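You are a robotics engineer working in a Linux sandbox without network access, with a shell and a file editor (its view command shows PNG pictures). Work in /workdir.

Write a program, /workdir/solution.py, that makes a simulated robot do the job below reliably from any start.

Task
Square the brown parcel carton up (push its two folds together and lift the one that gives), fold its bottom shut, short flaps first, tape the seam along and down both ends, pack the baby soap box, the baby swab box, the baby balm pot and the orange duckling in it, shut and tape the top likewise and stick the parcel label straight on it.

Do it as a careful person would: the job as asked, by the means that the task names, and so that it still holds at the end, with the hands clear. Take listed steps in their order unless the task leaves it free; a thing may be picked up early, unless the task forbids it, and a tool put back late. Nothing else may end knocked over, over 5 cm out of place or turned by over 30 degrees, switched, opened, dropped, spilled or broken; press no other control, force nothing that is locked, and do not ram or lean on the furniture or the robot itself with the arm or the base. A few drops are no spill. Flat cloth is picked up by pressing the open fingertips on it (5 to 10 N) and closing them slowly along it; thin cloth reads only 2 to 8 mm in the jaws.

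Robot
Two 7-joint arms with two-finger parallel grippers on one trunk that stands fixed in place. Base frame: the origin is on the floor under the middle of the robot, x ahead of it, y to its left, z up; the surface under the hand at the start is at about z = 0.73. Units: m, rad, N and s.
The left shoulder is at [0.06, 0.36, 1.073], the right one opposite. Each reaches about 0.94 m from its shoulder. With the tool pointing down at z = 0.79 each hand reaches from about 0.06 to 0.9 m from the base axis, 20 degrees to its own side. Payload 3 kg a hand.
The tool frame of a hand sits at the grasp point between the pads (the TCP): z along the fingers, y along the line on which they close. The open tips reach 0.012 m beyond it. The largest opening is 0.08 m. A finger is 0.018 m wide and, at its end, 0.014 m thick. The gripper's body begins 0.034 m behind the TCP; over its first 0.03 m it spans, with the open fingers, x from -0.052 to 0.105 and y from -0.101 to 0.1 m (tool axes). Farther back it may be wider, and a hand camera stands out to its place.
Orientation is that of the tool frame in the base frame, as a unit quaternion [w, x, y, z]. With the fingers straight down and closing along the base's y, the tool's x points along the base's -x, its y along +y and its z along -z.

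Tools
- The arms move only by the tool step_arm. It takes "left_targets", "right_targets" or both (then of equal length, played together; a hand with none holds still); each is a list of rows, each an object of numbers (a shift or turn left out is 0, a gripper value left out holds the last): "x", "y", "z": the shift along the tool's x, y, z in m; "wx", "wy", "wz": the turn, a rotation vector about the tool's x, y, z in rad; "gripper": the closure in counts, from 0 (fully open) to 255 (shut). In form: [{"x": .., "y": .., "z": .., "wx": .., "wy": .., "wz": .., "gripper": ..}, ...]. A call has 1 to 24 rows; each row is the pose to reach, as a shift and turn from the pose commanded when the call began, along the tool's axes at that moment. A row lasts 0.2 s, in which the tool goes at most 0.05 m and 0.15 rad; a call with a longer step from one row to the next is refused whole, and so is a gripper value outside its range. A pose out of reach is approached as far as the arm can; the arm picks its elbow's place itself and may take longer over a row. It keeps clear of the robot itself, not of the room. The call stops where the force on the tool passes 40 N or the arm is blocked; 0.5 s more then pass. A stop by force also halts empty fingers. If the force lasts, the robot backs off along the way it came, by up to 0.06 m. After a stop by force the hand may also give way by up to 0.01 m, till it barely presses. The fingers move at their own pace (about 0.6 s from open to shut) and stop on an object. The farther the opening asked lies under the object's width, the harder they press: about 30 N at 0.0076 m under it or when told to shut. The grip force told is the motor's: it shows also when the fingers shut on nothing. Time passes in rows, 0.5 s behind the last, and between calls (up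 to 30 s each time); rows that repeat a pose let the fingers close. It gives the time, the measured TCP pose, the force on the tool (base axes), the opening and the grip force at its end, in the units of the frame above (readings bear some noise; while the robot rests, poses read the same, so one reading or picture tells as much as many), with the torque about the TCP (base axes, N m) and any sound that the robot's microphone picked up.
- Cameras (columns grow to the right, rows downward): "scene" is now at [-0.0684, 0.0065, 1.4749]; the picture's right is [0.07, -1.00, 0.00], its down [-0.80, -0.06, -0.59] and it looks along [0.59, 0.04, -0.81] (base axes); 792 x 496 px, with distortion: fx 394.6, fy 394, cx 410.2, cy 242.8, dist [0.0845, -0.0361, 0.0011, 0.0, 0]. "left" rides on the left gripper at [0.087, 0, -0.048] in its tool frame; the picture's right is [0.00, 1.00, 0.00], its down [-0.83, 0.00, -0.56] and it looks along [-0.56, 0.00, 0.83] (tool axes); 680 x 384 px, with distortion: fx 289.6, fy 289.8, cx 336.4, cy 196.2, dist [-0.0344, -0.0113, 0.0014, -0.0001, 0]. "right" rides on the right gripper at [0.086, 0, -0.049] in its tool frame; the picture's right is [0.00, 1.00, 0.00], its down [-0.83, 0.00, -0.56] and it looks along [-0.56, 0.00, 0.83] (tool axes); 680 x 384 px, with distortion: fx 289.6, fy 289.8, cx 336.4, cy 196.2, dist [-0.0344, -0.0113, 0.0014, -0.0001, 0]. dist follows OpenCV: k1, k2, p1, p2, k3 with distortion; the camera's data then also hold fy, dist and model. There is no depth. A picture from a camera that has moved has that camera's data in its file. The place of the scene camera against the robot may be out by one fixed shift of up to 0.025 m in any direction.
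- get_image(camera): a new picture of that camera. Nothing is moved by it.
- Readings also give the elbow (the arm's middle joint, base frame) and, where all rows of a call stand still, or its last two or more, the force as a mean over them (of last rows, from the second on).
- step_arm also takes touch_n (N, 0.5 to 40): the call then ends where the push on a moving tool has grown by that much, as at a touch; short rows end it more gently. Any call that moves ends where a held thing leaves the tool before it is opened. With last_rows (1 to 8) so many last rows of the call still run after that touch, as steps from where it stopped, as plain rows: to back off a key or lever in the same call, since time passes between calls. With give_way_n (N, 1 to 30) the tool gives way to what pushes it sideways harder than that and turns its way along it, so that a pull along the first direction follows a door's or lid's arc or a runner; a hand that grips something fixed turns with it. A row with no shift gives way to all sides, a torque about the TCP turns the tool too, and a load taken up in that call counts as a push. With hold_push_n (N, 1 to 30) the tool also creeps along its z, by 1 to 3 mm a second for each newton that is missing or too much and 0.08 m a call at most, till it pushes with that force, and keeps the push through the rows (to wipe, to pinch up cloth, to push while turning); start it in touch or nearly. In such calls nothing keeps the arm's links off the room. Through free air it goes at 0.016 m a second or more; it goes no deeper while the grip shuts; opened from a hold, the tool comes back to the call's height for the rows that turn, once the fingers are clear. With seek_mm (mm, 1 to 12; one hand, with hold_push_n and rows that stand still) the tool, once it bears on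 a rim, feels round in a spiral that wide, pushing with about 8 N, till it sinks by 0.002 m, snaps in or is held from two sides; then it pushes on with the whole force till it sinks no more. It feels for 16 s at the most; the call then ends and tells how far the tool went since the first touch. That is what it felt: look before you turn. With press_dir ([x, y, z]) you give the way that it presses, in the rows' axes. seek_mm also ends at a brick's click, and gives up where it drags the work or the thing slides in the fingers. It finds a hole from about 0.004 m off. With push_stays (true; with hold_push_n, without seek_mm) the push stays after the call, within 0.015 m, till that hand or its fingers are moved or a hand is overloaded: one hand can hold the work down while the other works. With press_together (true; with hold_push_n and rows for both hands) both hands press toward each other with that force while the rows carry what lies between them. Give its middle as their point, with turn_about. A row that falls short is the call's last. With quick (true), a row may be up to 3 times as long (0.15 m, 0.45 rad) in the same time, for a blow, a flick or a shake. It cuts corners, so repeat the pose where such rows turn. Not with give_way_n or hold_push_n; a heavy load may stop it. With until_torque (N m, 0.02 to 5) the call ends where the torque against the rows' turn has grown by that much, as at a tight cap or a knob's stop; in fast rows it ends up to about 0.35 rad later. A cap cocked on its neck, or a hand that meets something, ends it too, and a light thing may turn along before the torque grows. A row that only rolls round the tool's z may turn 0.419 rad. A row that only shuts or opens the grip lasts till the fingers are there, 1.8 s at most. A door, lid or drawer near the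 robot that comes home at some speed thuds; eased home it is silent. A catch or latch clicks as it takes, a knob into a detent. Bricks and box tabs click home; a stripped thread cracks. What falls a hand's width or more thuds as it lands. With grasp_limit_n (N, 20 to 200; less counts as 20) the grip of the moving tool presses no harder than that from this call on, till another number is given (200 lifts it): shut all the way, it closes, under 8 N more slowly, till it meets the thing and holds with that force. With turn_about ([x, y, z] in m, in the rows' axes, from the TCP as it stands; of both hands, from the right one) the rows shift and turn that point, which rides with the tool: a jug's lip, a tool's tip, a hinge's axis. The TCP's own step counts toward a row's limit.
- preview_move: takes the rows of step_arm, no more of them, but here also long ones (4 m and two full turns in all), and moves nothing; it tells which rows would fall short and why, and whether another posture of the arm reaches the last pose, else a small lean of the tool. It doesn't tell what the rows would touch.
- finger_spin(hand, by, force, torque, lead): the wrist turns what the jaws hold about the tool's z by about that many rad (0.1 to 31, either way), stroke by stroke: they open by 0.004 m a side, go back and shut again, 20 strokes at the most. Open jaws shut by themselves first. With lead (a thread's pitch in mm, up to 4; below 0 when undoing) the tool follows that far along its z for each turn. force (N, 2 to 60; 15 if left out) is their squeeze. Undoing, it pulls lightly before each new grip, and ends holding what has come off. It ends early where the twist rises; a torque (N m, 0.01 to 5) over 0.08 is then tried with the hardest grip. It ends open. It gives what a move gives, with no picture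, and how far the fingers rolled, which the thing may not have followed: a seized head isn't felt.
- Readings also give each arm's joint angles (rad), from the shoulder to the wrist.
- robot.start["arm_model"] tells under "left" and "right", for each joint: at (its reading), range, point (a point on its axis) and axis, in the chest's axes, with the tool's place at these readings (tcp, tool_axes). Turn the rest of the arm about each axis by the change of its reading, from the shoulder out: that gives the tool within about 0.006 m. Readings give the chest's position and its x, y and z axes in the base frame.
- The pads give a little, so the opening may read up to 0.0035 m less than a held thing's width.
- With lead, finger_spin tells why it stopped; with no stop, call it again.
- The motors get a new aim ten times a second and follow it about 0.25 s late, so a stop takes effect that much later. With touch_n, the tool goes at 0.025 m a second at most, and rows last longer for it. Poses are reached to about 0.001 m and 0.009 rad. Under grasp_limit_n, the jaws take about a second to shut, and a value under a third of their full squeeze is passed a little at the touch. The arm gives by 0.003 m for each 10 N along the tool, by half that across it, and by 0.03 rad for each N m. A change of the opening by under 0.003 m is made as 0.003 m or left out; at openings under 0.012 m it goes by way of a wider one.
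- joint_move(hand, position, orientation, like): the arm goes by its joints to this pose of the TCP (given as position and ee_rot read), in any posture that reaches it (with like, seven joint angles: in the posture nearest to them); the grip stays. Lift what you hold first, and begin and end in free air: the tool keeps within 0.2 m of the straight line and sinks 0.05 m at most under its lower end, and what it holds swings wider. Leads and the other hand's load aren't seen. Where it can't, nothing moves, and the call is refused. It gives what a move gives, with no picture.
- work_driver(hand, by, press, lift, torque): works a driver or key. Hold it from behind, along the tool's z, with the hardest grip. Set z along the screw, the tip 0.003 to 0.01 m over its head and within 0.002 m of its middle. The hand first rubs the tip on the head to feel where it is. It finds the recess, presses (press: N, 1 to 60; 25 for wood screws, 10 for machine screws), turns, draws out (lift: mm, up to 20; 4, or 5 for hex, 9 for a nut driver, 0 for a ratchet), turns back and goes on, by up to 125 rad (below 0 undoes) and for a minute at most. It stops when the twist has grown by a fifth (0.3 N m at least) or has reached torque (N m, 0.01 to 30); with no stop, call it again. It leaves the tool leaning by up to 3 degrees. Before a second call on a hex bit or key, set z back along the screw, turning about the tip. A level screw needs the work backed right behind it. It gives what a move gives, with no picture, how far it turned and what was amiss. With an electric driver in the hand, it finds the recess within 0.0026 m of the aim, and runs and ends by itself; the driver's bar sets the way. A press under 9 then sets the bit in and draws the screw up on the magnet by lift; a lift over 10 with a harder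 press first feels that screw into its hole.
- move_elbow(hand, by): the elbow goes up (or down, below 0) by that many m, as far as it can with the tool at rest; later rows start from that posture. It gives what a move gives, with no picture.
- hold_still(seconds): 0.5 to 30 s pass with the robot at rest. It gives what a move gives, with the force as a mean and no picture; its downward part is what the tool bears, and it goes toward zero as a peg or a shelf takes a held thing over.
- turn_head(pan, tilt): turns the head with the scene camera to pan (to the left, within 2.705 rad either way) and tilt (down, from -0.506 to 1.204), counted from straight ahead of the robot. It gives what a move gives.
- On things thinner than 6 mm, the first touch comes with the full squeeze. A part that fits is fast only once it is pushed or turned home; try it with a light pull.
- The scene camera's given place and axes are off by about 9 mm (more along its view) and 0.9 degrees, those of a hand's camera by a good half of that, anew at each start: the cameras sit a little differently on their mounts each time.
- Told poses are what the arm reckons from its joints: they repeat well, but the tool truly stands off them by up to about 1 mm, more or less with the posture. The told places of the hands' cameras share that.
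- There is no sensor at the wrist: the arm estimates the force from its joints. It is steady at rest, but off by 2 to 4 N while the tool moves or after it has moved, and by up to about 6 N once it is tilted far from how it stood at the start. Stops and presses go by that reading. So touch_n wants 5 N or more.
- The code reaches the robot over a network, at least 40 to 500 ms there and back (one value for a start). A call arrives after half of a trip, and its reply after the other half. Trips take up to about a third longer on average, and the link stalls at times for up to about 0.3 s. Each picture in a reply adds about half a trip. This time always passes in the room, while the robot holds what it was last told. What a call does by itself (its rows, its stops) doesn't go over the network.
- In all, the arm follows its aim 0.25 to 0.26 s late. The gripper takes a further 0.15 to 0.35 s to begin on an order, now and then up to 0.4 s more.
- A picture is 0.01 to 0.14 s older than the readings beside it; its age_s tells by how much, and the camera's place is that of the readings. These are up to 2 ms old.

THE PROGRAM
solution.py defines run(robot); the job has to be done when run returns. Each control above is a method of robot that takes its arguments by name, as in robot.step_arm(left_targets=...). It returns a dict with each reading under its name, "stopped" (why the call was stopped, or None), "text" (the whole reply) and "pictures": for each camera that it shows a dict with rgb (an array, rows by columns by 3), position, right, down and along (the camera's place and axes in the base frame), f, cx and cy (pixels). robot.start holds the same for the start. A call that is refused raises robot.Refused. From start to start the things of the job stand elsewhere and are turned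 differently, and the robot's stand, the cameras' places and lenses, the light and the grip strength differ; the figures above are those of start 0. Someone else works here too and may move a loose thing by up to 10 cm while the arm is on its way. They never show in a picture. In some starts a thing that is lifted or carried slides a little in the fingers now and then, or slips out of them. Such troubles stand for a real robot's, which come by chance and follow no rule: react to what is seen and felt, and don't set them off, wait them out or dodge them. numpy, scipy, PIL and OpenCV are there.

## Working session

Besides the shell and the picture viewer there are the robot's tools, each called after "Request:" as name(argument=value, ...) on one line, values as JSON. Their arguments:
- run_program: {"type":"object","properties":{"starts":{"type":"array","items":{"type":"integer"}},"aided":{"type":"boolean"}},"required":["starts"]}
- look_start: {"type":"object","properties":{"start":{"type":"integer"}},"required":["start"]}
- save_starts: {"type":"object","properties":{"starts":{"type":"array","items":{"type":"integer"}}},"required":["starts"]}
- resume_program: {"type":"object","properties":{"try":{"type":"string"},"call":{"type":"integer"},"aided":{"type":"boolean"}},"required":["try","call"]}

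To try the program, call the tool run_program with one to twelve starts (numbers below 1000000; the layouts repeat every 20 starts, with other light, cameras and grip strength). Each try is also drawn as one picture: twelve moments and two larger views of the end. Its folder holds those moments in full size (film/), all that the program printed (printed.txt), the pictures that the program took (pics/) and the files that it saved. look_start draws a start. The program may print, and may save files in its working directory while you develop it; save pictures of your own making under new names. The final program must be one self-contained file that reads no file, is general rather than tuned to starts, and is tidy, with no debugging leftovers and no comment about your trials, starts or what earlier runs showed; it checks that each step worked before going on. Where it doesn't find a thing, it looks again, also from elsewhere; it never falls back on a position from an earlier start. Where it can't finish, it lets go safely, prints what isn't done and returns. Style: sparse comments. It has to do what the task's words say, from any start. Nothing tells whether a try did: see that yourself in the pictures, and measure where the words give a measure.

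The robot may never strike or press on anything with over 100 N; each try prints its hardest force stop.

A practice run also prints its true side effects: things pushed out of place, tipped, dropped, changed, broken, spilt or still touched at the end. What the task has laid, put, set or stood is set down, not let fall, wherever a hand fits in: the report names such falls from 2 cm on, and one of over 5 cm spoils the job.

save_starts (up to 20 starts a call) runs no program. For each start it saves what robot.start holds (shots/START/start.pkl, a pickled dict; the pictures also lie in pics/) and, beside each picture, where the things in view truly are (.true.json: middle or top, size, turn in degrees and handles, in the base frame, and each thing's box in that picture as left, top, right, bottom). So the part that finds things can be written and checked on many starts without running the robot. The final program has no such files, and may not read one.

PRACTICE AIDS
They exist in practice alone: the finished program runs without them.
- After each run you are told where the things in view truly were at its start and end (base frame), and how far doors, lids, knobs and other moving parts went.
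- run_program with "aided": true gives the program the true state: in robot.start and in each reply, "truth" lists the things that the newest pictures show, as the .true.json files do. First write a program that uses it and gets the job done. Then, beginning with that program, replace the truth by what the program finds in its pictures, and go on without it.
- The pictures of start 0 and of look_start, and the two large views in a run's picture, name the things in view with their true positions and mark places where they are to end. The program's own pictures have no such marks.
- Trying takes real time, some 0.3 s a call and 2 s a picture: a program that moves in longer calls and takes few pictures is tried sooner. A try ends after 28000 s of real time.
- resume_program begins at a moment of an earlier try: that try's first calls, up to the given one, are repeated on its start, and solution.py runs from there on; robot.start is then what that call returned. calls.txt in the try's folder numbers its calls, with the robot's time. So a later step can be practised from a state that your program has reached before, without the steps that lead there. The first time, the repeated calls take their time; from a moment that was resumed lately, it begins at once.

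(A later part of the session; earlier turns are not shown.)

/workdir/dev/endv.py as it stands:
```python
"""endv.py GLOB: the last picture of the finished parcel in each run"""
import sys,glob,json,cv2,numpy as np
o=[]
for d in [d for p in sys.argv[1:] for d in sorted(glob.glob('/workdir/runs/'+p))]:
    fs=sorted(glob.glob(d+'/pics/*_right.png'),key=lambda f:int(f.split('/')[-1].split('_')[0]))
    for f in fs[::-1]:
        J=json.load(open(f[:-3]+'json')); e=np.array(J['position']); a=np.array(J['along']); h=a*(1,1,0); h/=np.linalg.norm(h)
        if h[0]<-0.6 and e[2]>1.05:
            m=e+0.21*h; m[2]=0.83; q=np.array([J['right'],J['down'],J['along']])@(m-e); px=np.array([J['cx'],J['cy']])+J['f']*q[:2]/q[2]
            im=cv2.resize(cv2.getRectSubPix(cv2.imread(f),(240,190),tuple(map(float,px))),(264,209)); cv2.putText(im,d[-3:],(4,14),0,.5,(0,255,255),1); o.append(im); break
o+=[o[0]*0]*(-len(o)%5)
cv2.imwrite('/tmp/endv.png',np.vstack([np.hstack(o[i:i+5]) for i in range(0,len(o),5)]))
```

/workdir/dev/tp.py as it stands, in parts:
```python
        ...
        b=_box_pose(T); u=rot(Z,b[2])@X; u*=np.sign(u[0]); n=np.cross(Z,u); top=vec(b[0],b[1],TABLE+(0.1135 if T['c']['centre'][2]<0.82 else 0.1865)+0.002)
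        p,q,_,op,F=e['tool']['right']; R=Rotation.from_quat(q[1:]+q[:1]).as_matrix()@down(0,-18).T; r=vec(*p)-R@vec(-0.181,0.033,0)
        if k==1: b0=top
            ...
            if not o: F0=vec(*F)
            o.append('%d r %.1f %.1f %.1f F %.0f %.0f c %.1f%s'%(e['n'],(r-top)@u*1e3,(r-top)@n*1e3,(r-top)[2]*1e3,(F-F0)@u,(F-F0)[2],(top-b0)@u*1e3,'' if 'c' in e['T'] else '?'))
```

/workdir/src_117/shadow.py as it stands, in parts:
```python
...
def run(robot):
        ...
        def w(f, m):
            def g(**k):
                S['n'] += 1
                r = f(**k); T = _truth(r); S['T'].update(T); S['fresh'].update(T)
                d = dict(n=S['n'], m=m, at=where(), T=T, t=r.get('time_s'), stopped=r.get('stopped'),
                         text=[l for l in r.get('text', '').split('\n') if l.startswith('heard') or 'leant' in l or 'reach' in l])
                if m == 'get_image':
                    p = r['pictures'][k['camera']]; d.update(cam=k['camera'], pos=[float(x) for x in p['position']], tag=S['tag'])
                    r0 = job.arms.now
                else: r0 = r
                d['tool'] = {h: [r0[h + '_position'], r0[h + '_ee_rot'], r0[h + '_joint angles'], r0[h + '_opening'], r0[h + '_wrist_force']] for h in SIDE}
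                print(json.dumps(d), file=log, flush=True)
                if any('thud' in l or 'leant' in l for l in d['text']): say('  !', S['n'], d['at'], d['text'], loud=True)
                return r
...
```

Request:
run_program(starts=[230,231,232,233,234,235,236,237,238,239])

```text
start 230: the program ran to its end; ended at 1488 s after 721 calls; force stops 0; side effects: none; picture: runs/124_start230/film.png
truly, at the start (base frame, m): brown parcel carton middle [0.549, -0.197, 0.732], turned 11.0 degrees; baby soap box middle [0.57, 0.155, 0.754], turned -72.0 degrees; brown parcel carton inside top [0.559, -0.245, 0.808], turned 11.0 degrees; baby swab box middle [0.534, 0.021, 0.759], turned -62.0 degrees; baby balm pot middle [0.49, 0.119, 0.758], turned -156.0 degrees; orange duckling middle [0.614, 0.057, 0.761], turned 134.0 degrees; parcel label middle [0.734, 0.09, 0.805], turned -88.0 degrees; brown parcel carton left bottom flap middle [0.537, -0.291, 0.738], turned to 0.0 degrees (shut 90.0, open 0.0); brown parcel carton left wall middle [0.52, -0.203, 0.738], turned to 2.0 degrees (shut 90.0, open 0.0); brown parcel carton front bottom flap middle [0.568, -0.289, 0.732], turned to 0.0 degrees (shut 90.0, open 0.0); brown parcel carton left top flap middle [0.502, -0.115, 0.738], turned to 0.0 degrees (shut 90.0, open 0.0); brown parcel carton front top flap middle [0.53, -0.105, 0.732], turned to 0.0 degrees (shut 90.0, open 0.0); brown parcel carton back bottom flap middle [0.715, -0.259, 0.741], turned to 0.0 degrees (shut 90.0, open 0.0); brown parcel carton back wall middle [0.696, -0.167, 0.741], turned to 178.0 degrees (shut 90.0, open 0.0); label feeder middle [0.76, 0.091, 0.767], turned -88.0 degrees; gift board middle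 [0.554, 0.087, 0.734], turned -156.0 degrees
truly, at the end (base frame, m): brown parcel carton middle [0.462, -0.272, 0.787], turned 165.0 degrees; parcel label middle [0.492, -0.168, 0.845], turned -105.0 degrees; blue tape gun middle [0.635, -0.568, 0.759], turned 15.0 degrees
truly, parts that move: brown parcel carton left bottom flap turns from 90 (shut) to 0 (open) degrees: 0 at the start, 0 to 113.5 on the way, 89.7 at the end; brown parcel carton left wall turns from 90 (shut) to 0 (open) degrees: 2 at the start, 2 to 135 on the way, 89.6 at the end; brown parcel carton front bottom flap turns from 90 (shut) to 0 (open) degrees: 0 at the start, -0.7 to 90.3 on the way, 90 at the end; brown parcel carton left top flap turns from 90 (shut) to 0 (open) degrees: 0 at the start, -80.6 to 110.8 on the way, 89.7 at the end; brown parcel carton front top flap turns from 90 (shut) to 0 (open) degrees: 0 at the start, -80.1 to 90.3 on the way, 90 at the end; brown parcel carton back bottom flap turns from 90 (shut) to 0 (open) degrees: 0 at the start, -12.8 to 90.3 on the way, 90 at the end; brown parcel carton back wall turns from 90 (shut) to 0 (open) degrees: 178 at the start, 45 to 178 on the way, 90.4 at the end; brown parcel carton back top flap turns from 90 (shut) to 0 (open) degrees: 0 at the start, -79.3 to 90.3 on the way, 90 at the end
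While trying to pack the baby swab box: the baby swab box has been moved
The parcel is packed, taped and labelled.

start 231: the program ran to its end; ended at 1863 s after 787 calls; force stops 0; side effects: none; picture: runs/124_start231/film.png
truly, at the start (base frame, m): baby soap box middle [0.389, 0.242, 0.754], turned -36.0 degrees; brown parcel carton inside top [0.442, -0.311, 0.808], turned 48.0 degrees; baby swab box middle [0.439, 0.113, 0.759], turned -26.0 degrees; baby balm pot middle [0.346, 0.166, 0.758], turned -120.0 degrees; orange duckling middle [0.482, 0.189, 0.761], turned 170.0 degrees; parcel label middle [0.624, 0.174, 0.805], turned -110.0 degrees; label feeder middle [0.649, 0.165, 0.767], turned -110.0 degrees; brown parcel carton left bottom flap middle [0.452, -0.36, 0.738], turned to 0.0 degrees (shut 90.0, open 0.0); brown parcel carton left wall middle [0.385, -0.3, 0.738], turned to 2.0 degrees (shut 90.0, open 0.0); brown parcel carton front bottom flap middle [0.475, -0.34, 0.732], turned to 0.0 degrees (shut 90.0, open 0.0); brown parcel carton back bottom flap middle [0.576, -0.229, 0.741], turned to 0.0 degrees (shut 90.0, open 0.0); brown parcel carton back wall middle [0.506, -0.166, 0.741], turned to 178.0 degrees (shut 90.0, open 0.0); brown parcel carton left top flap middle [0.319, -0.24, 0.738], turned to 0.0 degrees (shut 90.0, open 0.0); brown parcel carton front top flap middle [0.336, -0.215, 0.732], turned to 0.0 degrees (shut 90.0, open 0.0); brown parcel carton right wall middle [0.526, -0.144, 0.734], turned to 2.0 degrees (shut 90.0, open 0.0); blue tape gun middle [0.461, -0.536, 0.759], turned -3.0 degrees
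truly, at the end (base frame, m): brown parcel carton middle [0.436, -0.101, 0.861], turned -150.0 degrees; baby soap box middle [0.389, 0.242, 0.754], turned -36.0 degrees; brown parcel carton inside top [0.475, -0.168, 0.911], turned -150.0 degrees; baby swab box middle [0.439, 0.113, 0.759], turned -26.0 degrees; baby balm pot middle [0.346, 0.166, 0.758], turned -120.0 degrees; orange duckling middle [0.482, 0.189, 0.761], turned 170.0 degrees; parcel label middle [0.624, 0.174, 0.805], turned -110.0 degrees; blue tape gun middle [0.51, -0.609, 0.759], turned -1.0 degrees
truly, parts that move: brown parcel carton left bottom flap turns from 90 (shut) to 0 (open) degrees: 0 at the start, 0 to 112.3 on the way, 89.8 at the end; brown parcel carton left wall turns from 90 (shut) to 0 (open) degrees: 2 at the start, 2 to 135 on the way, 89.3 at the end; brown parcel carton front bottom flap turns from 90 (shut) to 0 (open) degrees: 0 at the start, 0 to 90.3 on the way, 90.1 at the end; brown parcel carton back bottom flap turns from 90 (shut) to 0 (open) degrees: 0 at the start, -13 to 90.3 on the way, 90.1 at the end; brown parcel carton back wall turns from 90 (shut) to 0 (open) degrees: 178 at the start, 45 to 178 on the way, 90.7 at the end; brown parcel carton left top flap turns from 90 (shut) to 0 (open) degrees: 0 at the start, -1.5 to 0 on the way, -1.2 at the end; brown parcel carton front top flap turns from 90 (shut) to 0 (open) degrees: 0 at the start, -2.2 to 2 on the way, -0.1 at the end; brown parcel carton right wall turns from 90 (shut) to 0 (open) degrees: 2 at the start, 2 to 90.1 on the way, 89.3 at the end
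While trying to tape the bottom: stopped in row 7 (right hand): the held thing left the tool; the commanded pose is now the measured one
While trying to tape the bottom: stopped in row 13 (right hand): the held thing left the tool; the commanded pose is now the measured one
Not done: tape the bottom; turn the carton over; open the top; pack the baby soap box; pack the baby swab box; pack the baby balm pot; pack the orange duckling; fold the top shut; tape the top; stick the label on; put the tape gun back

start 232: the program ran to its end; ended at 1427 s after 704 calls; force stops 0; side effects: none; picture: runs/124_start232/film.png
truly, at the start (base frame, m): brown parcel carton middle [0.473, -0.128, 0.732], turned 40.0 degrees; baby soap box middle [0.451, 0.334, 0.754], turned -73.0 degrees; brown parcel carton inside top [0.505, -0.166, 0.808], turned 40.0 degrees; baby swab box middle [0.411, 0.202, 0.759], turned -63.0 degrees; baby balm pot middle [0.37, 0.301, 0.758], turned -157.0 degrees; orange duckling middle [0.492, 0.236, 0.761], turned 133.0 degrees; parcel label middle [0.708, 0.15, 0.805], turned -100.0 degrees; brown parcel carton front bottom flap middle [0.533, -0.2, 0.732], turned to 0.0 degrees (shut 90.0, open 0.0); brown parcel carton left bottom flap middle [0.508, -0.216, 0.738], turned to 0.0 degrees (shut 90.0, open 0.0); brown parcel carton back bottom flap middle [0.648, -0.103, 0.741], turned to 0.0 degrees (shut 90.0, open 0.0); brown parcel carton left wall middle [0.45, -0.148, 0.738], turned to 2.0 degrees (shut 90.0, open 0.0); brown parcel carton back wall middle [0.587, -0.031, 0.741], turned to 178.0 degrees (shut 90.0, open 0.0); brown parcel carton left top flap middle [0.392, -0.079, 0.738], turned to 0.0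 degrees (shut 90.0, open 0.0); brown parcel carton front top flap middle [0.412, -0.056, 0.732], turned to 0.0 degrees (shut 90.0, open 0.0); brown parcel carton back top flap middle [0.527, 0.04, 0.741], turned to 0.0 degrees (shut 90.0, open 0.0); label feeder middle [0.734, 0.146, 0.767], turned -100.0 degrees
truly, at the end (base frame, m): brown parcel carton middle [0.44, -0.229, 0.788], turned 165.0 degrees; parcel label middle [0.472, -0.127, 0.845], turned -106.0 degrees; blue tape gun middle [0.471, -0.471, 0.759], turned 17.0 degrees
truly, parts that move: brown parcel carton front bottom flap turns from 90 (shut) to 0 (open) degrees: 0 at the start, -0.5 to 90.3 on the way, 90 at the end; brown parcel carton left bottom flap turns from 90 (shut) to 0 (open) degrees: 0 at the start, 0 to 112.8 on the way, 89.7 at the end; brown parcel carton back bottom flap turns from 90 (shut) to 0 (open) degrees: 0 at the start, -23.4 to 90.3 on the way, 90 at the end; brown parcel carton left wall turns from 90 (shut) to 0 (open) degrees: 2 at the start, 2 to 135 on the way, 89.6 at the end; brown parcel carton back wall turns from 90 (shut) to 0 (open) degrees: 178 at the start, 45 to 178 on the way, 90.4 at the end; brown parcel carton left top flap turns from 90 (shut) to 0 (open) degrees: 0 at the start, -80.3 to 111.6 on the way, 89.9 at the end; brown parcel carton front top flap turns from 90 (shut) to 0 (open) degrees: 0 at the start, -79.5 to 90.3 on the way, 90.2 at the end; brown parcel carton back top flap turns from 90 (shut) to 0 (open) degrees: 0 at the start, -79.7 to 90.3 on the way, 90.2 at the end
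The parcel is packed, taped and labelled.

start 233: the program ran to its end; ended at 1671 s after 672 calls; force stops 0; side effects: none; picture: runs/124_start233/film.png
truly, at the start (base frame, m): brown parcel carton middle [0.405, -0.237, 0.732], turned 31.0 degrees; baby soap box middle [0.452, 0.323, 0.754], turned -102.0 degrees; brown parcel carton inside top [0.431, -0.28, 0.808], turned 31.0 degrees; baby swab box middle [0.354, 0.225, 0.759], turned -92.0 degrees; baby balm pot middle [0.364, 0.331, 0.758], turned 174.0 degrees; orange duckling middle [0.441, 0.216, 0.761], turned 104.0 degrees; parcel label middle [0.588, 0.157, 0.805], turned -108.0 degrees; brown parcel carton back bottom flap middle [0.582, -0.242, 0.741], turned to 0.0 degrees (shut 90.0, open 0.0); brown parcel carton back wall middle [0.534, -0.161, 0.741], turned to 178.0 degrees (shut 90.0, open 0.0); label feeder middle [0.613, 0.149, 0.767], turned -108.0 degrees; brown parcel carton front bottom flap middle [0.453, -0.318, 0.732], turned to 0.0 degrees (shut 90.0, open 0.0); brown parcel carton back top flap middle [0.486, -0.08, 0.741], turned to 0.0 degrees (shut 90.0, open 0.0); brown parcel carton left bottom flap middle [0.425, -0.33, 0.738], turned to 0.0 degrees (shut 90.0, open 0.0); brown parcel carton right top flap middle [0.514, -0.068, 0.734], turned to -0.0 degrees (shut 90.0, open 0.0); gift board middle [0.404, 0.272, 0.734], turned 174.0 degrees; parcel leaflet middle [0.864, -0.107, 0.863], turned -85.0 degrees
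truly, at the end (base frame, m): brown parcel carton middle [0.44, -0.23, 0.787], turned 165.0 degrees; parcel label middle [0.471, -0.129, 0.845], turned -105.0 degrees; blue tape gun middle [0.42, -0.469, 0.759], turned -13.0 degrees; gift board middle [0.404, 0.272, 0.734], turned 174.0 degrees
truly, parts that move: brown parcel carton back bottom flap turns from 90 (shut) to 0 (open) degrees: 0 at the start, -24.3 to 90.3 on the way, 90 at the end; brown parcel carton back wall turns from 90 (shut) to 0 (open) degrees: 178 at the start, 45 to 178 on the way, 90.4 at the end; brown parcel carton front bottom flap turns from 90 (shut) to 0 (open) degrees: 0 at the start, -0.2 to 90.3 on the way, 90 at the end; brown parcel carton back top flap turns from 90 (shut) to 0 (open) degrees: 0 at the start, -80.2 to 90.3 on the way, 90.2 at the end; brown parcel carton left bottom flap turns from 90 (shut) to 0 (open) degrees: 0 at the start, 0 to 112.3 on the way, 89.7 at the end; brown parcel carton right top flap turns from 90 (shut) to 0 (open) degrees: -0 at the start, -80.5 to 113.2 on the way, 89.9 at the end; brown parcel carton left wall turns from 90 (shut) to 0 (open) degrees: 2 at the start, 2 to 135 on the way, 89.6 at the end; brown parcel carton left top flap turns from 90 (shut) to 0 (open) degrees: 0 at the start, -79.9 to 111.2 on the way, 89.9 at the end
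The parcel is packed, taped and labelled.

start 234: the program ran to its end; ended at 1912 s after 765 calls; force stops 0; side effects: none; picture: runs/124_start234/film.png
truly, at the start (base frame, m): brown parcel carton middle [0.563, -0.013, 0.732], turned 9.0 degrees; baby soap box middle [0.516, 0.206, 0.754], turned 130.0 degrees; brown parcel carton inside top [0.571, -0.062, 0.808], turned 9.0 degrees; baby swab box middle [0.5, 0.343, 0.759], turned 140.0 degrees; baby balm pot middle [0.577, 0.269, 0.758], turned 46.0 degrees; orange duckling middle [0.439, 0.28, 0.761], turned -24.0 degrees; parcel label middle [0.734, 0.282, 0.805], turned -68.0 degrees; brown parcel carton left bottom flap middle [0.548, -0.107, 0.738], turned to 0.0 degrees (shut 90.0, open 0.0); brown parcel carton front bottom flap middle [0.578, -0.106, 0.732], turned to 0.0 degrees (shut 90.0, open 0.0); brown parcel carton back bottom flap middle [0.726, -0.081, 0.741], turned to 0.0 degrees (shut 90.0, open 0.0); blue tape gun middle [0.543, -0.364, 0.759], turned -2.0 degrees; brown parcel carton left wall middle [0.533, -0.018, 0.738], turned to 2.0 degrees (shut 90.0, open 0.0); brown parcel carton back wall middle [0.711, 0.011, 0.741], turned to 178.0 degrees (shut 90.0, open 0.0); gift board middle [0.506, 0.275, 0.734], turned 46.0 degrees; brown parcel carton left top flap middle [0.518, 0.071, 0.738], turned to 0.0 degrees (shut 90.0, open 0.0); brown parcel carton front top flap middle [0.547, 0.079, 0.732], turned to 0.0 degrees (shut 90.0, open 0.0)
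truly, at the end (base frame, m): brown parcel carton middle [0.437, -0.23, 0.787], turned 165.0 degrees; parcel label middle [0.476, -0.129, 0.845], turned -105.0 degrees
truly, parts that move: brown parcel carton left bottom flap turns from 90 (shut) to 0 (open) degrees: 0 at the start, 0 to 112 on the way, 89.7 at the end; brown parcel carton front bottom flap turns from 90 (shut) to 0 (open) degrees: 0 at the start, -0.1 to 90.3 on the way, 90 at the end; brown parcel carton back bottom flap turns from 90 (shut) to 0 (open) degrees: 0 at the start, -16.7 to 90.3 on the way, 90 at the end; brown parcel carton left wall turns from 90 (shut) to 0 (open) degrees: 2 at the start, 2 to 135 on the way, 89.1 at the end; brown parcel carton back wall turns from 90 (shut) to 0 (open) degrees: 178 at the start, 45 to 178 on the way, 90.9 at the end; brown parcel carton left top flap turns from 90 (shut) to 0 (open) degrees: 0 at the start, -80.5 to 111.9 on the way, 89.9 at the end; brown parcel carton front top flap turns from 90 (shut) to 0 (open) degrees: 0 at the start, -79.9 to 90.3 on the way, 90.1 at the end; brown parcel carton back top flap turns from 90 (shut) to 0 (open) degrees: 0 at the start, -80.5 to 90.3 on the way, 90.2 at the end
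While trying to tape the bottom: stopped in row 12 (right hand): the held thing left the tool; the commanded pose is now the measured one
The parcel is packed, taped and labelled.

start 235: the program ran to its end; ended at 1870 s after 847 calls; force stops 0; side effects: none; picture: runs/124_start235/film.png
truly, at the start (base frame, m): brown parcel carton middle [0.494, -0.199, 0.732], turned -15.0 degrees; baby soap box middle [0.432, 0.116, 0.754], turned 23.0 degrees; brown parcel carton inside top [0.481, -0.247, 0.808], turned -15.0 degrees; baby swab box middle [0.568, 0.09, 0.759], turned 33.0 degrees; baby balm pot middle [0.474, 0.038, 0.758], turned -61.0 degrees; orange duckling middle [0.526, 0.167, 0.761], turned -131.0 degrees; parcel label middle [0.747, 0.16, 0.805], turned -65.0 degrees; gift board middle [0.501, 0.104, 0.734], turned -61.0 degrees; blue tape gun middle [0.565, -0.462, 0.759], turned -15.0 degrees; brown parcel carton back bottom flap middle [0.614, -0.329, 0.741], turned to 0.0 degrees (shut 90.0, open 0.0); label feeder middle [0.771, 0.171, 0.767], turned -65.0 degrees; brown parcel carton front bottom flap middle [0.469, -0.29, 0.732], turned to 0.0 degrees (shut 90.0, open 0.0); brown parcel carton back wall middle [0.639, -0.239, 0.741], turned to 178.0 degrees (shut 90.0, open 0.0); brown parcel carton left bottom flap middle [0.441, -0.278, 0.738], turned to 0.0 degrees (shut 90.0, open 0.0); brown parcel carton left wall middle [0.465, -0.191, 0.738], turned to 2.0 degrees (shut 90.0, open 0.0); brown parcel carton left top flap middle [0.489, -0.105, 0.738], turned to 0.0 degrees (shut 90.0, open 0.0)
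truly, at the end (base frame, m): brown parcel carton middle [0.446, -0.256, 0.788], turned 165.0 degrees; parcel label middle [0.473, -0.152, 0.845], turned -106.0 degrees; blue tape gun middle [0.565, -0.461, 0.759], turned -16.0 degrees
truly, parts that move: brown parcel carton back bottom flap turns from 90 (shut) to 0 (open) degrees: 0 at the start, -24.3 to 90.3 on the way, 90 at the end; brown parcel carton front bottom flap turns from 90 (shut) to 0 (open) degrees: 0 at the start, -0.8 to 90.3 on the way, 89.9 at the end; brown parcel carton back wall turns from 90 (shut) to 0 (open) degrees: 178 at the start, 45 to 178 on the way, 90.3 at the end; brown parcel carton left bottom flap turns from 90 (shut) to 0 (open) degrees: 0 at the start, 0 to 112.7 on the way, 89.7 at the end; brown parcel carton left wall turns from 90 (shut) to 0 (open) degrees: 2 at the start, 2 to 135 on the way, 89.7 at the end; brown parcel carton left top flap turns from 90 (shut) to 0 (open) degrees: 0 at the start, -80.5 to 111.2 on the way, 89.8 at the end; brown parcel carton back top flap turns from 90 (shut) to 0 (open) degrees: 0 at the start, -79.6 to 90.3 on the way, 90.1 at the end; brown parcel carton front top flap turns from 90 (shut) to 0 (open) degrees: 0 at the start, -78.9 to 90.3 on the way, 90.1 at the end
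While trying to pack the baby balm pot: stopped in row 7 (left hand): the held thing left the tool; the commanded pose is now the measured one
While trying to pack the orange duckling: the carton has been moved
While trying to pack the orange duckling: stopped in row 8 (left hand): the held thing left the tool; the commanded pose is now the measured one
The parcel is packed, taped and labelled.

start 236: the program ran to its end; ended at 1781 s after 769 calls; force stops 0; side effects: none; picture: runs/124_start236/film.png
truly, at the start (base frame, m): brown parcel carton middle [0.476, -0.196, 0.732], turned -10.0 degrees; baby soap box middle [0.514, 0.284, 0.754], turned -81.0 degrees; brown parcel carton inside top [0.467, -0.244, 0.808], turned -10.0 degrees; baby swab box middle [0.457, 0.157, 0.759], turned -71.0 degrees; baby balm pot middle [0.43, 0.261, 0.758], turned -165.0 degrees; orange duckling middle [0.542, 0.18, 0.761], turned 125.0 degrees; parcel label middle [0.686, 0.091, 0.805], turned -96.0 degrees; brown parcel carton back bottom flap middle [0.607, -0.315, 0.741], turned to 0.0 degrees (shut 90.0, open 0.0); gift board middle [0.487, 0.219, 0.734], turned -165.0 degrees; brown parcel carton back wall middle [0.623, -0.223, 0.741], turned to 178.0 degrees (shut 90.0, open 0.0); brown parcel carton back top flap middle [0.64, -0.13, 0.741], turned to 0.0 degrees (shut 90.0, open 0.0); brown parcel carton front bottom flap middle [0.459, -0.288, 0.732], turned to 0.0 degrees (shut 90.0, open 0.0); parcel leaflet middle [0.852, -0.209, 0.863], turned -93.0 degrees; brown parcel carton left bottom flap middle [0.43, -0.279, 0.738], turned to 0.0 degrees (shut 90.0, open 0.0); brown parcel carton left wall middle [0.446, -0.19, 0.738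], turned to 2.0 degrees (shut 90.0, open 0.0); label feeder middle [0.712, 0.089, 0.767], turned -96.0 degrees
truly, at the end (base frame, m): brown parcel carton middle [0.438, -0.229, 0.787], turned 165.0 degrees; parcel label middle [0.465, -0.127, 0.845], turned -105.0 degrees; blue tape gun middle [0.513, -0.494, 0.759], turned 3.0 degrees
truly, parts that move: brown parcel carton back bottom flap turns from 90 (shut) to 0 (open) degrees: 0 at the start, -12.7 to 90.3 on the way, 90 at the end; brown parcel carton back wall turns from 90 (shut) to 0 (open) degrees: 178 at the start, 45 to 178 on the way, 90.5 at the end; brown parcel carton back top flap turns from 90 (shut) to 0 (open) degrees: 0 at the start, -79.8 to 90.3 on the way, 90.2 at the end; brown parcel carton front bottom flap turns from 90 (shut) to 0 (open) degrees: 0 at the start, -1.1 to 90.3 on the way, 90 at the end; brown parcel carton left bottom flap turns from 90 (shut) to 0 (open) degrees: 0 at the start, 0 to 114.3 on the way, 89.7 at the end; brown parcel carton left wall turns from 90 (shut) to 0 (open) degrees: 2 at the start, 2 to 135 on the way, 89.5 at the end; brown parcel carton left top flap turns from 90 (shut) to 0 (open) degrees: 0 at the start, -80.5 to 113.8 on the way, 89.9 at the end; brown parcel carton front top flap turns from 90 (shut) to 0 (open) degrees: 0 at the start, -79.4 to 90.3 on the way, 90.1 at the end
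While trying to lay the tape gun aside: stopped in row 7 (right hand): the held thing left the tool; the commanded pose is now the measured one
While trying to pack the baby balm pot: stopped in row 7 (left hand): the held thing left the tool; the commanded pose is now the measured one
While trying to pack the baby balm pot: the carton has been moved
The parcel is packed, taped and labelled.

start 237: the program ran to its end; ended at 1568 s after 668 calls; force stops 0; side effects: none; picture: runs/124_start237/film.png
truly, at the start (base frame, m): brown parcel carton middle [0.496, -0.028, 0.732], turned -39.0 degrees; baby soap box middle [0.393, 0.289, 0.754], turned -1.0 degrees; brown parcel carton inside top [0.465, -0.067, 0.808], turned -39.0 degrees; baby swab box middle [0.506, 0.209, 0.759], turned 9.0 degrees; baby balm pot middle [0.4, 0.201, 0.758], turned -85.0 degrees; orange duckling middle [0.499, 0.297, 0.761], turned -155.0 degrees; parcel label middle [0.715, 0.323, 0.805], turned -54.0 degrees; label feeder middle [0.736, 0.338, 0.767], turned -54.0 degrees; gift board middle [0.451, 0.25, 0.734], turned -85.0 degrees; brown parcel carton left bottom flap middle [0.416, -0.079, 0.738], turned to 0.0 degrees (shut 90.0, open 0.0); brown parcel carton front bottom flap middle [0.437, -0.101, 0.732], turned to 0.0 degrees (shut 90.0, open 0.0); brown parcel carton left wall middle [0.473, -0.009, 0.738], turned to 2.0 degrees (shut 90.0, open 0.0); brown parcel carton left top flap middle [0.529, 0.061, 0.738], turned to 0.0 degrees (shut 90.0, open 0.0); brown parcel carton front top flap middle [0.555, 0.045, 0.732], turned to 0.0 degrees (shut 90.0, open 0.0); brown parcel carton back bottom flap middle [0.554, -0.195, 0.741], turned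 to 0.0 degrees (shut 90.0, open 0.0); brown parcel carton back wall middle [0.613, -0.122, 0.741], turned to 178.0 degrees (shut 90.0, open 0.0)
truly, at the end (base frame, m): brown parcel carton middle [0.439, -0.216, 0.787], turned 165.0 degrees; parcel label middle [0.471, -0.113, 0.845], turned -105.0 degrees
truly, parts that move: brown parcel carton left bottom flap turns from 90 (shut) to 0 (open) degrees: 0 at the start, 0 to 112.8 on the way, 89.7 at the end; brown parcel carton front bottom flap turns from 90 (shut) to 0 (open) degrees: 0 at the start, -0.1 to 90.3 on the way, 90 at the end; brown parcel carton left wall turns from 90 (shut) to 0 (open) degrees: 2 at the start, 2 to 135 on the way, 89.2 at the end; brown parcel carton left top flap turns from 90 (shut) to 0 (open) degrees: 0 at the start, -80.2 to 110.5 on the way, 89.7 at the end; brown parcel carton front top flap turns from 90 (shut) to 0 (open) degrees: 0 at the start, -79.8 to 90.3 on the way, 90 at the end; brown parcel carton back bottom flap turns from 90 (shut) to 0 (open) degrees: 0 at the start, -25.1 to 90.3 on the way, 90 at the end; brown parcel carton back wall turns from 90 (shut) to 0 (open) degrees: 178 at the start, 45 to 178 on the way, 90.8 at the end; brown parcel carton right bottom flap turns from 90 (shut) to 0 (open) degrees: -0 at the start, -0.1 to 114.8 on the way, 89.7 at the end
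The parcel is packed, taped and labelled.

start 238: the program ran to its end; ended at 1509 s after 671 calls; force stops 0; side effects: none; picture: runs/124_start238/film.png
truly, at the start (base frame, m): brown parcel carton middle [0.43, -0.16, 0.732], turned -18.0 degrees; baby soap box middle [0.495, 0.124, 0.754], turned -175.0 degrees; brown parcel carton inside top [0.415, -0.207, 0.808], turned -18.0 degrees; baby swab box middle [0.373, 0.189, 0.759], turned -165.0 degrees; baby balm pot middle [0.478, 0.21, 0.758], turned 101.0 degrees; orange duckling middle [0.39, 0.103, 0.761], turned 31.0 degrees; parcel label middle [0.631, 0.278, 0.805], turned -118.0 degrees; label feeder middle [0.654, 0.266, 0.767], turned -118.0 degrees; brown parcel carton back bottom flap middle [0.543, -0.296, 0.741], turned to 0.0 degrees (shut 90.0, open 0.0); blue tape gun middle [0.454, -0.414, 0.759], turned -7.0 degrees; brown parcel carton back wall middle [0.573, -0.207, 0.741], turned to 178.0 degrees (shut 90.0, open 0.0); gift board middle [0.433, 0.155, 0.734], turned 101.0 degrees; brown parcel carton front bottom flap middle [0.401, -0.249, 0.732], turned to 0.0 degrees (shut 90.0, open 0.0); brown parcel carton left bottom flap middle [0.373, -0.236, 0.738], turned to 0.0 degrees (shut 90.0, open 0.0); parcel leaflet middle [0.851, -0.074, 0.863], turned -95.0 degrees; brown parcel carton back top flap middle [0.602, -0.118, 0.741], turned to 0.0 degrees (shut 90.0, open 0.0)
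truly, at the end (base frame, m): brown parcel carton middle [0.441, -0.23, 0.787], turned 165.0 degrees; parcel label middle [0.473, -0.128, 0.845], turned -105.0 degrees; blue tape gun middle [0.455, -0.413, 0.759], turned -7.0 degrees
truly, parts that move: brown parcel carton back bottom flap turns from 90 (shut) to 0 (open) degrees: 0 at the start, -24.4 to 90.3 on the way, 90 at the end; brown parcel carton back wall turns from 90 (shut) to 0 (open) degrees: 178 at the start, 45 to 178 on the way, 90.2 at the end; brown parcel carton front bottom flap turns from 90 (shut) to 0 (open) degrees: 0 at the start, -0.5 to 90.3 on the way, 90 at the end; brown parcel carton left bottom flap turns from 90 (shut) to 0 (open) degrees: 0 at the start, 0 to 112.7 on the way, 89.7 at the end; brown parcel carton back top flap turns from 90 (shut) to 0 (open) degrees: 0 at the start, -80.5 to 90.3 on the way, 90.2 at the end; brown parcel carton right top flap turns from 90 (shut) to 0 (open) degrees: -0 at the start, -80.6 to 112 on the way, 89.9 at the end; brown parcel carton left wall turns from 90 (shut) to 0 (open) degrees: 2 at the start, 2 to 135 on the way, 89.8 at the end; brown parcel carton left top flap turns from 90 (shut) to 0 (open) degrees: 0 at the start, -80.7 to 113.3 on the way, 89.9 at the end
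The parcel is packed, taped and labelled.

start 239: the program ran to its end; ended at 1567 s after 681 calls; force stops 0; side effects: none; picture: runs/124_start239/film.png
truly, at the start (base frame, m): brown parcel carton middle [0.496, -0.112, 0.732], turned 0.0 degrees; baby soap box middle [0.394, 0.339, 0.754], turned 5.0 degrees; brown parcel carton inside top [0.496, -0.162, 0.808], turned 0.0 degrees; baby swab box middle [0.516, 0.272, 0.759], turned 15.0 degrees; baby balm pot middle [0.411, 0.252, 0.758], turned -79.0 degrees; orange duckling middle [0.5, 0.359, 0.761], turned -149.0 degrees; parcel label middle [0.673, 0.147, 0.805], turned -67.0 degrees; brown parcel carton back bottom flap middle [0.646, -0.206, 0.741], turned to 0.0 degrees (shut 90.0, open 0.0); brown parcel carton back wall middle [0.645, -0.112, 0.741], turned to 178.0 degrees (shut 90.0, open 0.0); brown parcel carton front bottom flap middle [0.496, -0.206, 0.732], turned to 0.0 degrees (shut 90.0, open 0.0); brown parcel carton left bottom flap middle [0.466, -0.202, 0.738], turned to 0.0 degrees (shut 90.0, open 0.0); brown parcel carton back top flap middle [0.645, -0.018, 0.741], turned to 0.0 degrees (shut 90.0, open 0.0); brown parcel carton left wall middle [0.465, -0.112, 0.738], turned to 2.0 degrees (shut 90.0, open 0.0); gift board middle [0.457, 0.307, 0.734], turned -79.0 degrees; parcel leaflet middle [0.914, -0.15, 0.863], turned -98.0 degrees; brown parcel carton front top flap middle [0.495, -0.018, 0.732], turned to 0.0 degrees (shut 90.0, open 0.0)
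truly, at the end (base frame, m): brown parcel carton middle [0.441, -0.23, 0.787], turned 165.0 degrees; parcel label middle [0.474, -0.129, 0.845], turned -105.0 degrees; blue tape gun middle [0.471, -0.401, 0.759], turned -6.0 degrees; gift board middle [0.457, 0.307, 0.734], turned -79.0 degrees
truly, parts that move: brown parcel carton back bottom flap turns from 90 (shut) to 0 (open) degrees: 0 at the start, -25.9 to 90.3 on the way, 90 at the end; brown parcel carton back wall turns from 90 (shut) to 0 (open) degrees: 178 at the start, 45 to 178 on the way, 90.3 at the end; brown parcel carton front bottom flap turns from 90 (shut) to 0 (open) degrees: 0 at the start, -0.8 to 90.3 on the way, 90 at the end; brown parcel carton left bottom flap turns from 90 (shut) to 0 (open) degrees: 0 at the start, 0 to 113.2 on the way, 89.7 at the end; brown parcel carton back top flap turns from 90 (shut) to 0 (open) degrees: 0 at the start, -80.3 to 90.3 on the way, 90.2 at the end; brown parcel carton left wall turns from 90 (shut) to 0 (open) degrees: 2 at the start, 2 to 135 on the way, 89.7 at the end; brown parcel carton front top flap turns from 90 (shut) to 0 (open) degrees: 0 at the start, -79.7 to 90.3 on the way, 90.1 at the end; brown parcel carton left top flap turns from 90 (shut) to 0 (open) degrees: 0 at the start, -80.6 to 110.4 on the way, 89.9 at the end
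While trying to pack the orange duckling: the orange duckling has been moved
The parcel is packed, taped and labelled.
```

```bash
cd /workdir; python3 dev/fin.py '124_*'; python3 dev/endv.py '124_*'
```

```text
(910, 1820, 3)
```

View /tmp/fin.png

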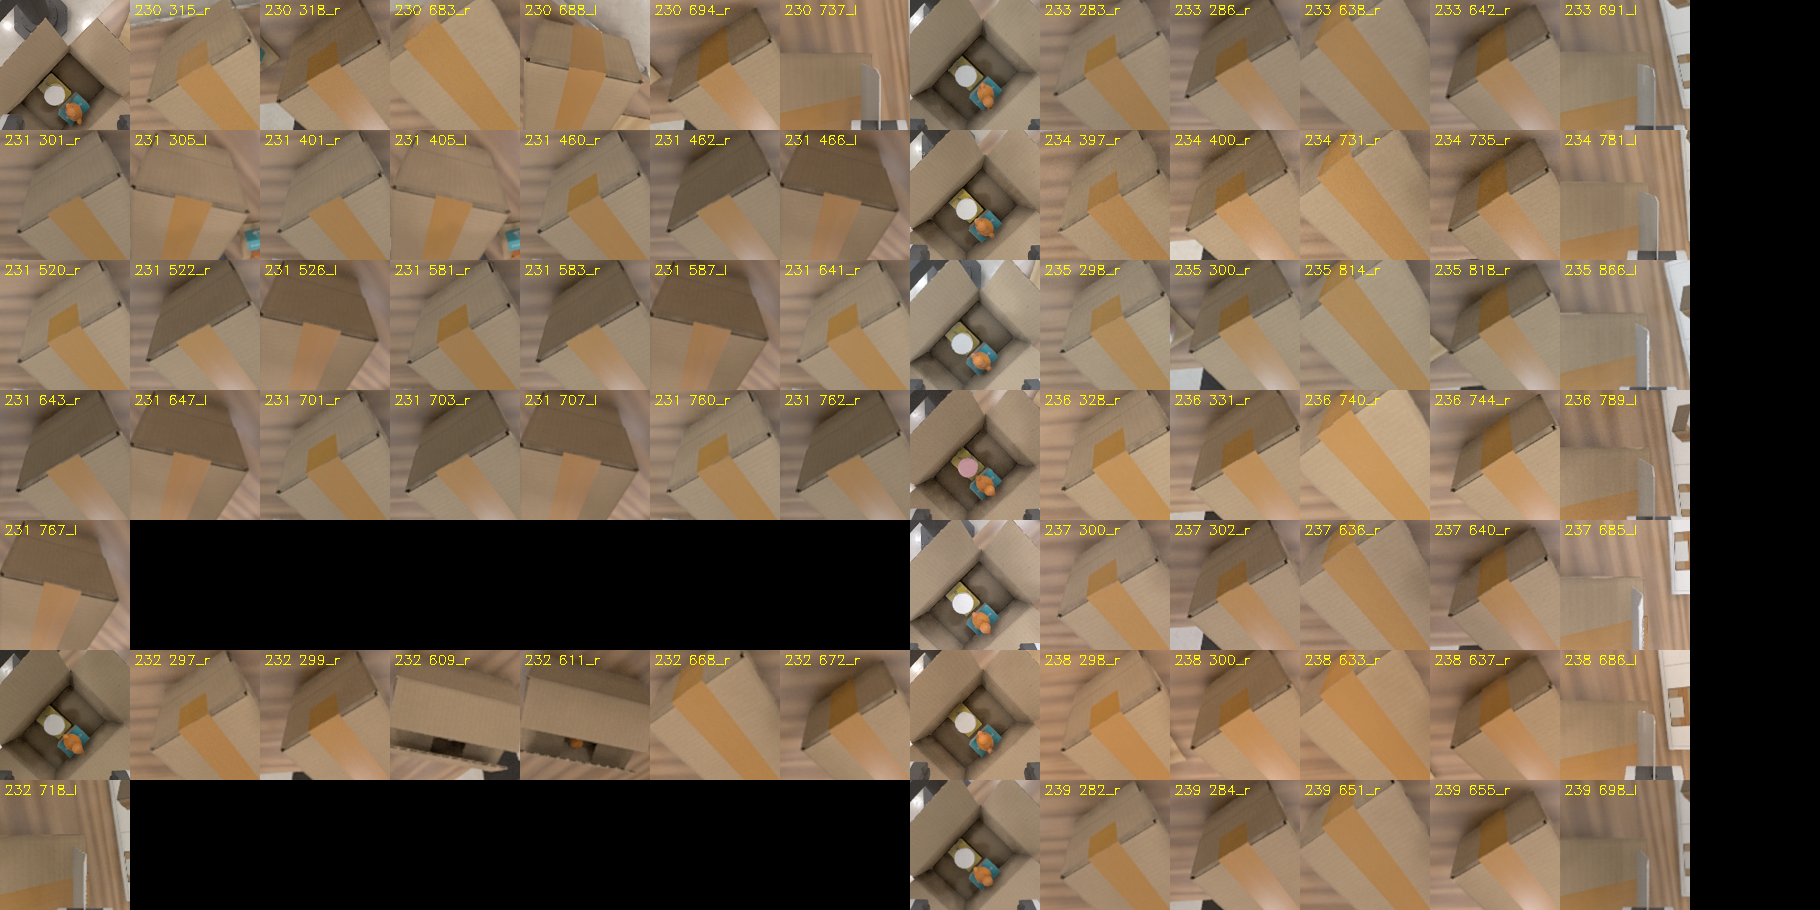

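View /tmp/endv.png

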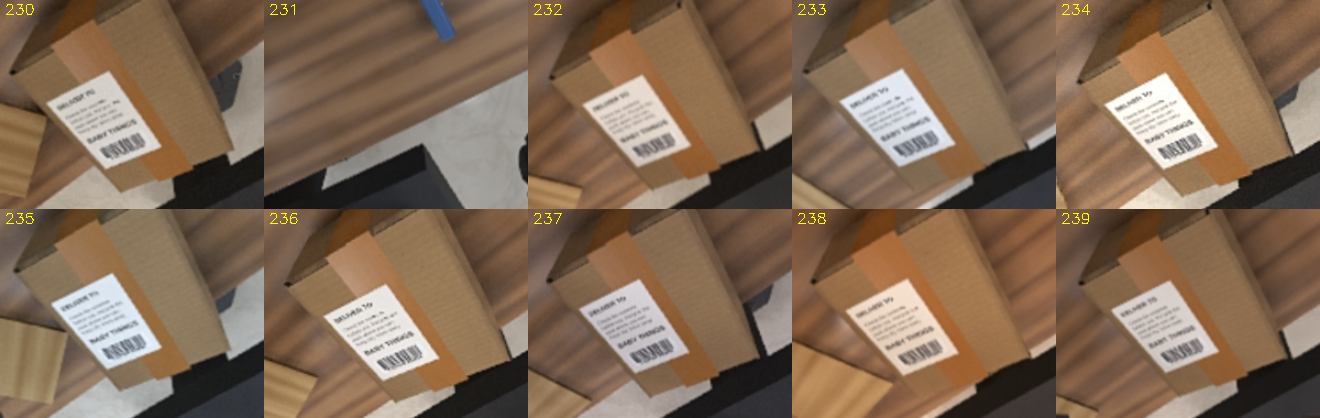

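```bash
cd /workdir; cp -r src src_124; sed -i "s/r0\[h + '_wrist_force'\]\] for h in SIDE}/r0[h + '_wrist_force'], r0[h + '_grip_force']] for h in SIDE}/" src/shadow.py; sed -i "s/p,q,_,op,F=e\['tool'\]\['right'\]/p,q,_,op,F,*G=e['tool']['right']/; s/F %.0f %.0f c %.1f%s'%(/F %.0f %.0f c %.1f%s op %.1f %s'%(/; s/else '?'))/else '?',op*1e3,G))/" dev/tp.py; HOOK='job.steps=14' ./mk.sh 0 4 3
```

```text
(no output)
```

Request:
run_program(starts=[231], aided=true)

```text
start 231: the program ran to its end; ended at 701 s after 304 calls; force stops 0; side effects: none; picture: runs/125_start231/film.png
truly, at the start (base frame, m): baby soap box middle [0.389, 0.242, 0.754], turned -36.0 degrees; brown parcel carton inside top [0.442, -0.311, 0.808], turned 48.0 degrees; baby swab box middle [0.439, 0.113, 0.759], turned -26.0 degrees; baby balm pot middle [0.346, 0.166, 0.758], turned -120.0 degrees; orange duckling middle [0.482, 0.189, 0.761], turned 170.0 degrees; parcel label middle [0.624, 0.174, 0.805], turned -110.0 degrees; label feeder middle [0.649, 0.165, 0.767], turned -110.0 degrees; brown parcel carton left bottom flap middle [0.452, -0.36, 0.738], turned to 0.0 degrees (shut 90.0, open 0.0); brown parcel carton left wall middle [0.385, -0.3, 0.738], turned to 2.0 degrees (shut 90.0, open 0.0); brown parcel carton front bottom flap middle [0.475, -0.34, 0.732], turned to 0.0 degrees (shut 90.0, open 0.0); brown parcel carton back bottom flap middle [0.576, -0.229, 0.741], turned to 0.0 degrees (shut 90.0, open 0.0); brown parcel carton back wall middle [0.506, -0.166, 0.741], turned to 178.0 degrees (shut 90.0, open 0.0); brown parcel carton left top flap middle [0.319, -0.24, 0.738], turned to 0.0 degrees (shut 90.0, open 0.0); brown parcel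 carton front top flap middle [0.336, -0.215, 0.732], turned to 0.0 degrees (shut 90.0, open 0.0); brown parcel carton right wall middle [0.526, -0.144, 0.734], turned to 2.0 degrees (shut 90.0, open 0.0); blue tape gun middle [0.461, -0.536, 0.759], turned -3.0 degrees
truly, at the end (base frame, m): brown parcel carton middle [0.431, -0.104, 0.861], turned -150.0 degrees; baby soap box middle [0.389, 0.242, 0.754], turned -36.0 degrees; brown parcel carton inside top [0.469, -0.17, 0.911], turned -150.0 degrees; baby swab box middle [0.439, 0.113, 0.759], turned -26.0 degrees; baby balm pot middle [0.346, 0.166, 0.758], turned -120.0 degrees; orange duckling middle [0.482, 0.189, 0.761], turned 170.0 degrees; parcel label middle [0.624, 0.174, 0.805], turned -110.0 degrees; blue tape gun middle [0.514, -0.61, 0.759], turned 0.0 degrees; brown parcel carton front bottom flap middle [0.45, -0.137, 0.917], turned to 90.0 degrees (shut 90.0, open 0.0); brown parcel carton right bottom flap middle [0.409, -0.205, 0.913], turned to 89.7 degrees (shut 90.0, open 0.0); brown parcel carton back bottom flap middle [0.487, -0.204, 0.917], turned to 90.0 degrees (shut 90.0, open 0.0); brown parcel carton right wall middle [0.376, -0.224, 0.861], turned to 89.5 degrees (shut 90.0, open 0.0); brown parcel carton front top flap middle [0.431, -0.104, 0.768], turned to 0.2 degrees (shut 90.0, open 0.0); brown parcel carton back wall middle [0.506, -0.237, 0.861], turned to 90.5 degrees (shut 90.0, open 0.0); gift board middle [0.416, 0.178, 0.734], turned -120.0 degrees; brown parcel carton right top flap middle [0.376, -0.223, 0.772], turned to 0.6 degrees (shut 90.0, open 0.0)
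truly, parts that move: brown parcel carton left bottom flap turns from 90 (shut) to 0 (open) degrees: 0 at the start, 0 to 112.9 on the way, 89.7 at the end; brown parcel carton left wall turns from 90 (shut) to 0 (open) degrees: 2 at the start, 2 to 135 on the way, 89.5 at the end; brown parcel carton front bottom flap turns from 90 (shut) to 0 (open) degrees: 0 at the start, -0.5 to 90.3 on the way, 90 at the end; brown parcel carton back bottom flap turns from 90 (shut) to 0 (open) degrees: 0 at the start, -12.9 to 90.3 on the way, 90 at the end; brown parcel carton back wall turns from 90 (shut) to 0 (open) degrees: 178 at the start, 45 to 178 on the way, 90.5 at the end; brown parcel carton left top flap turns from 90 (shut) to 0 (open) degrees: 0 at the start, -1.4 to 0 on the way, -1.3 at the end; brown parcel carton front top flap turns from 90 (shut) to 0 (open) degrees: 0 at the start, -0.6 to 1.9 on the way, 0.2 at the end; brown parcel carton right wall turns from 90 (shut) to 0 (open) degrees: 2 at the start, 2 to 89.8 on the way, 89.5 at the end
```

```bash
cd /workdir && ls && ls old | tail -20 && ls runs | tail -20 && diff -r src src_124 && echo same
```

```text
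__pycache__
dev
mk.sh
old
pics
runs
shots
solution.py
src
src_079
src_087
src_090
src_095
src_098
src_099
src_106
src_117
src_124
st19
start0
a_core.py
aid.py
b_see.py
c_job.py
d_run.py
final_107.py
final_118.py
final_124.py
118_start226
118_start227
118_start228
118_start229
119_start221
120_start221
121_start221
122_start221
123_start221
124_start230
124_start231
124_start232
124_start233
124_start234
124_start235
124_start236
124_start237
124_start238
124_start239
125_start231
diff -r src/shadow.py src_124/shadow.py
69c69
<                 d['tool'] = {h: [r0[h + '_position'], r0[h + '_ee_rot'], r0[h + '_joint angles'], r0[h + '_opening'], r0[h + '_wrist_force'], r0[h + '_grip_force']] for h in SIDE}
---
>                 d['tool'] = {h: [r0[h + '_position'], r0[h + '_ee_rot'], r0[h + '_joint angles'], r0[h + '_opening'], r0[h + '_wrist_force']] for h in SIDE}
```

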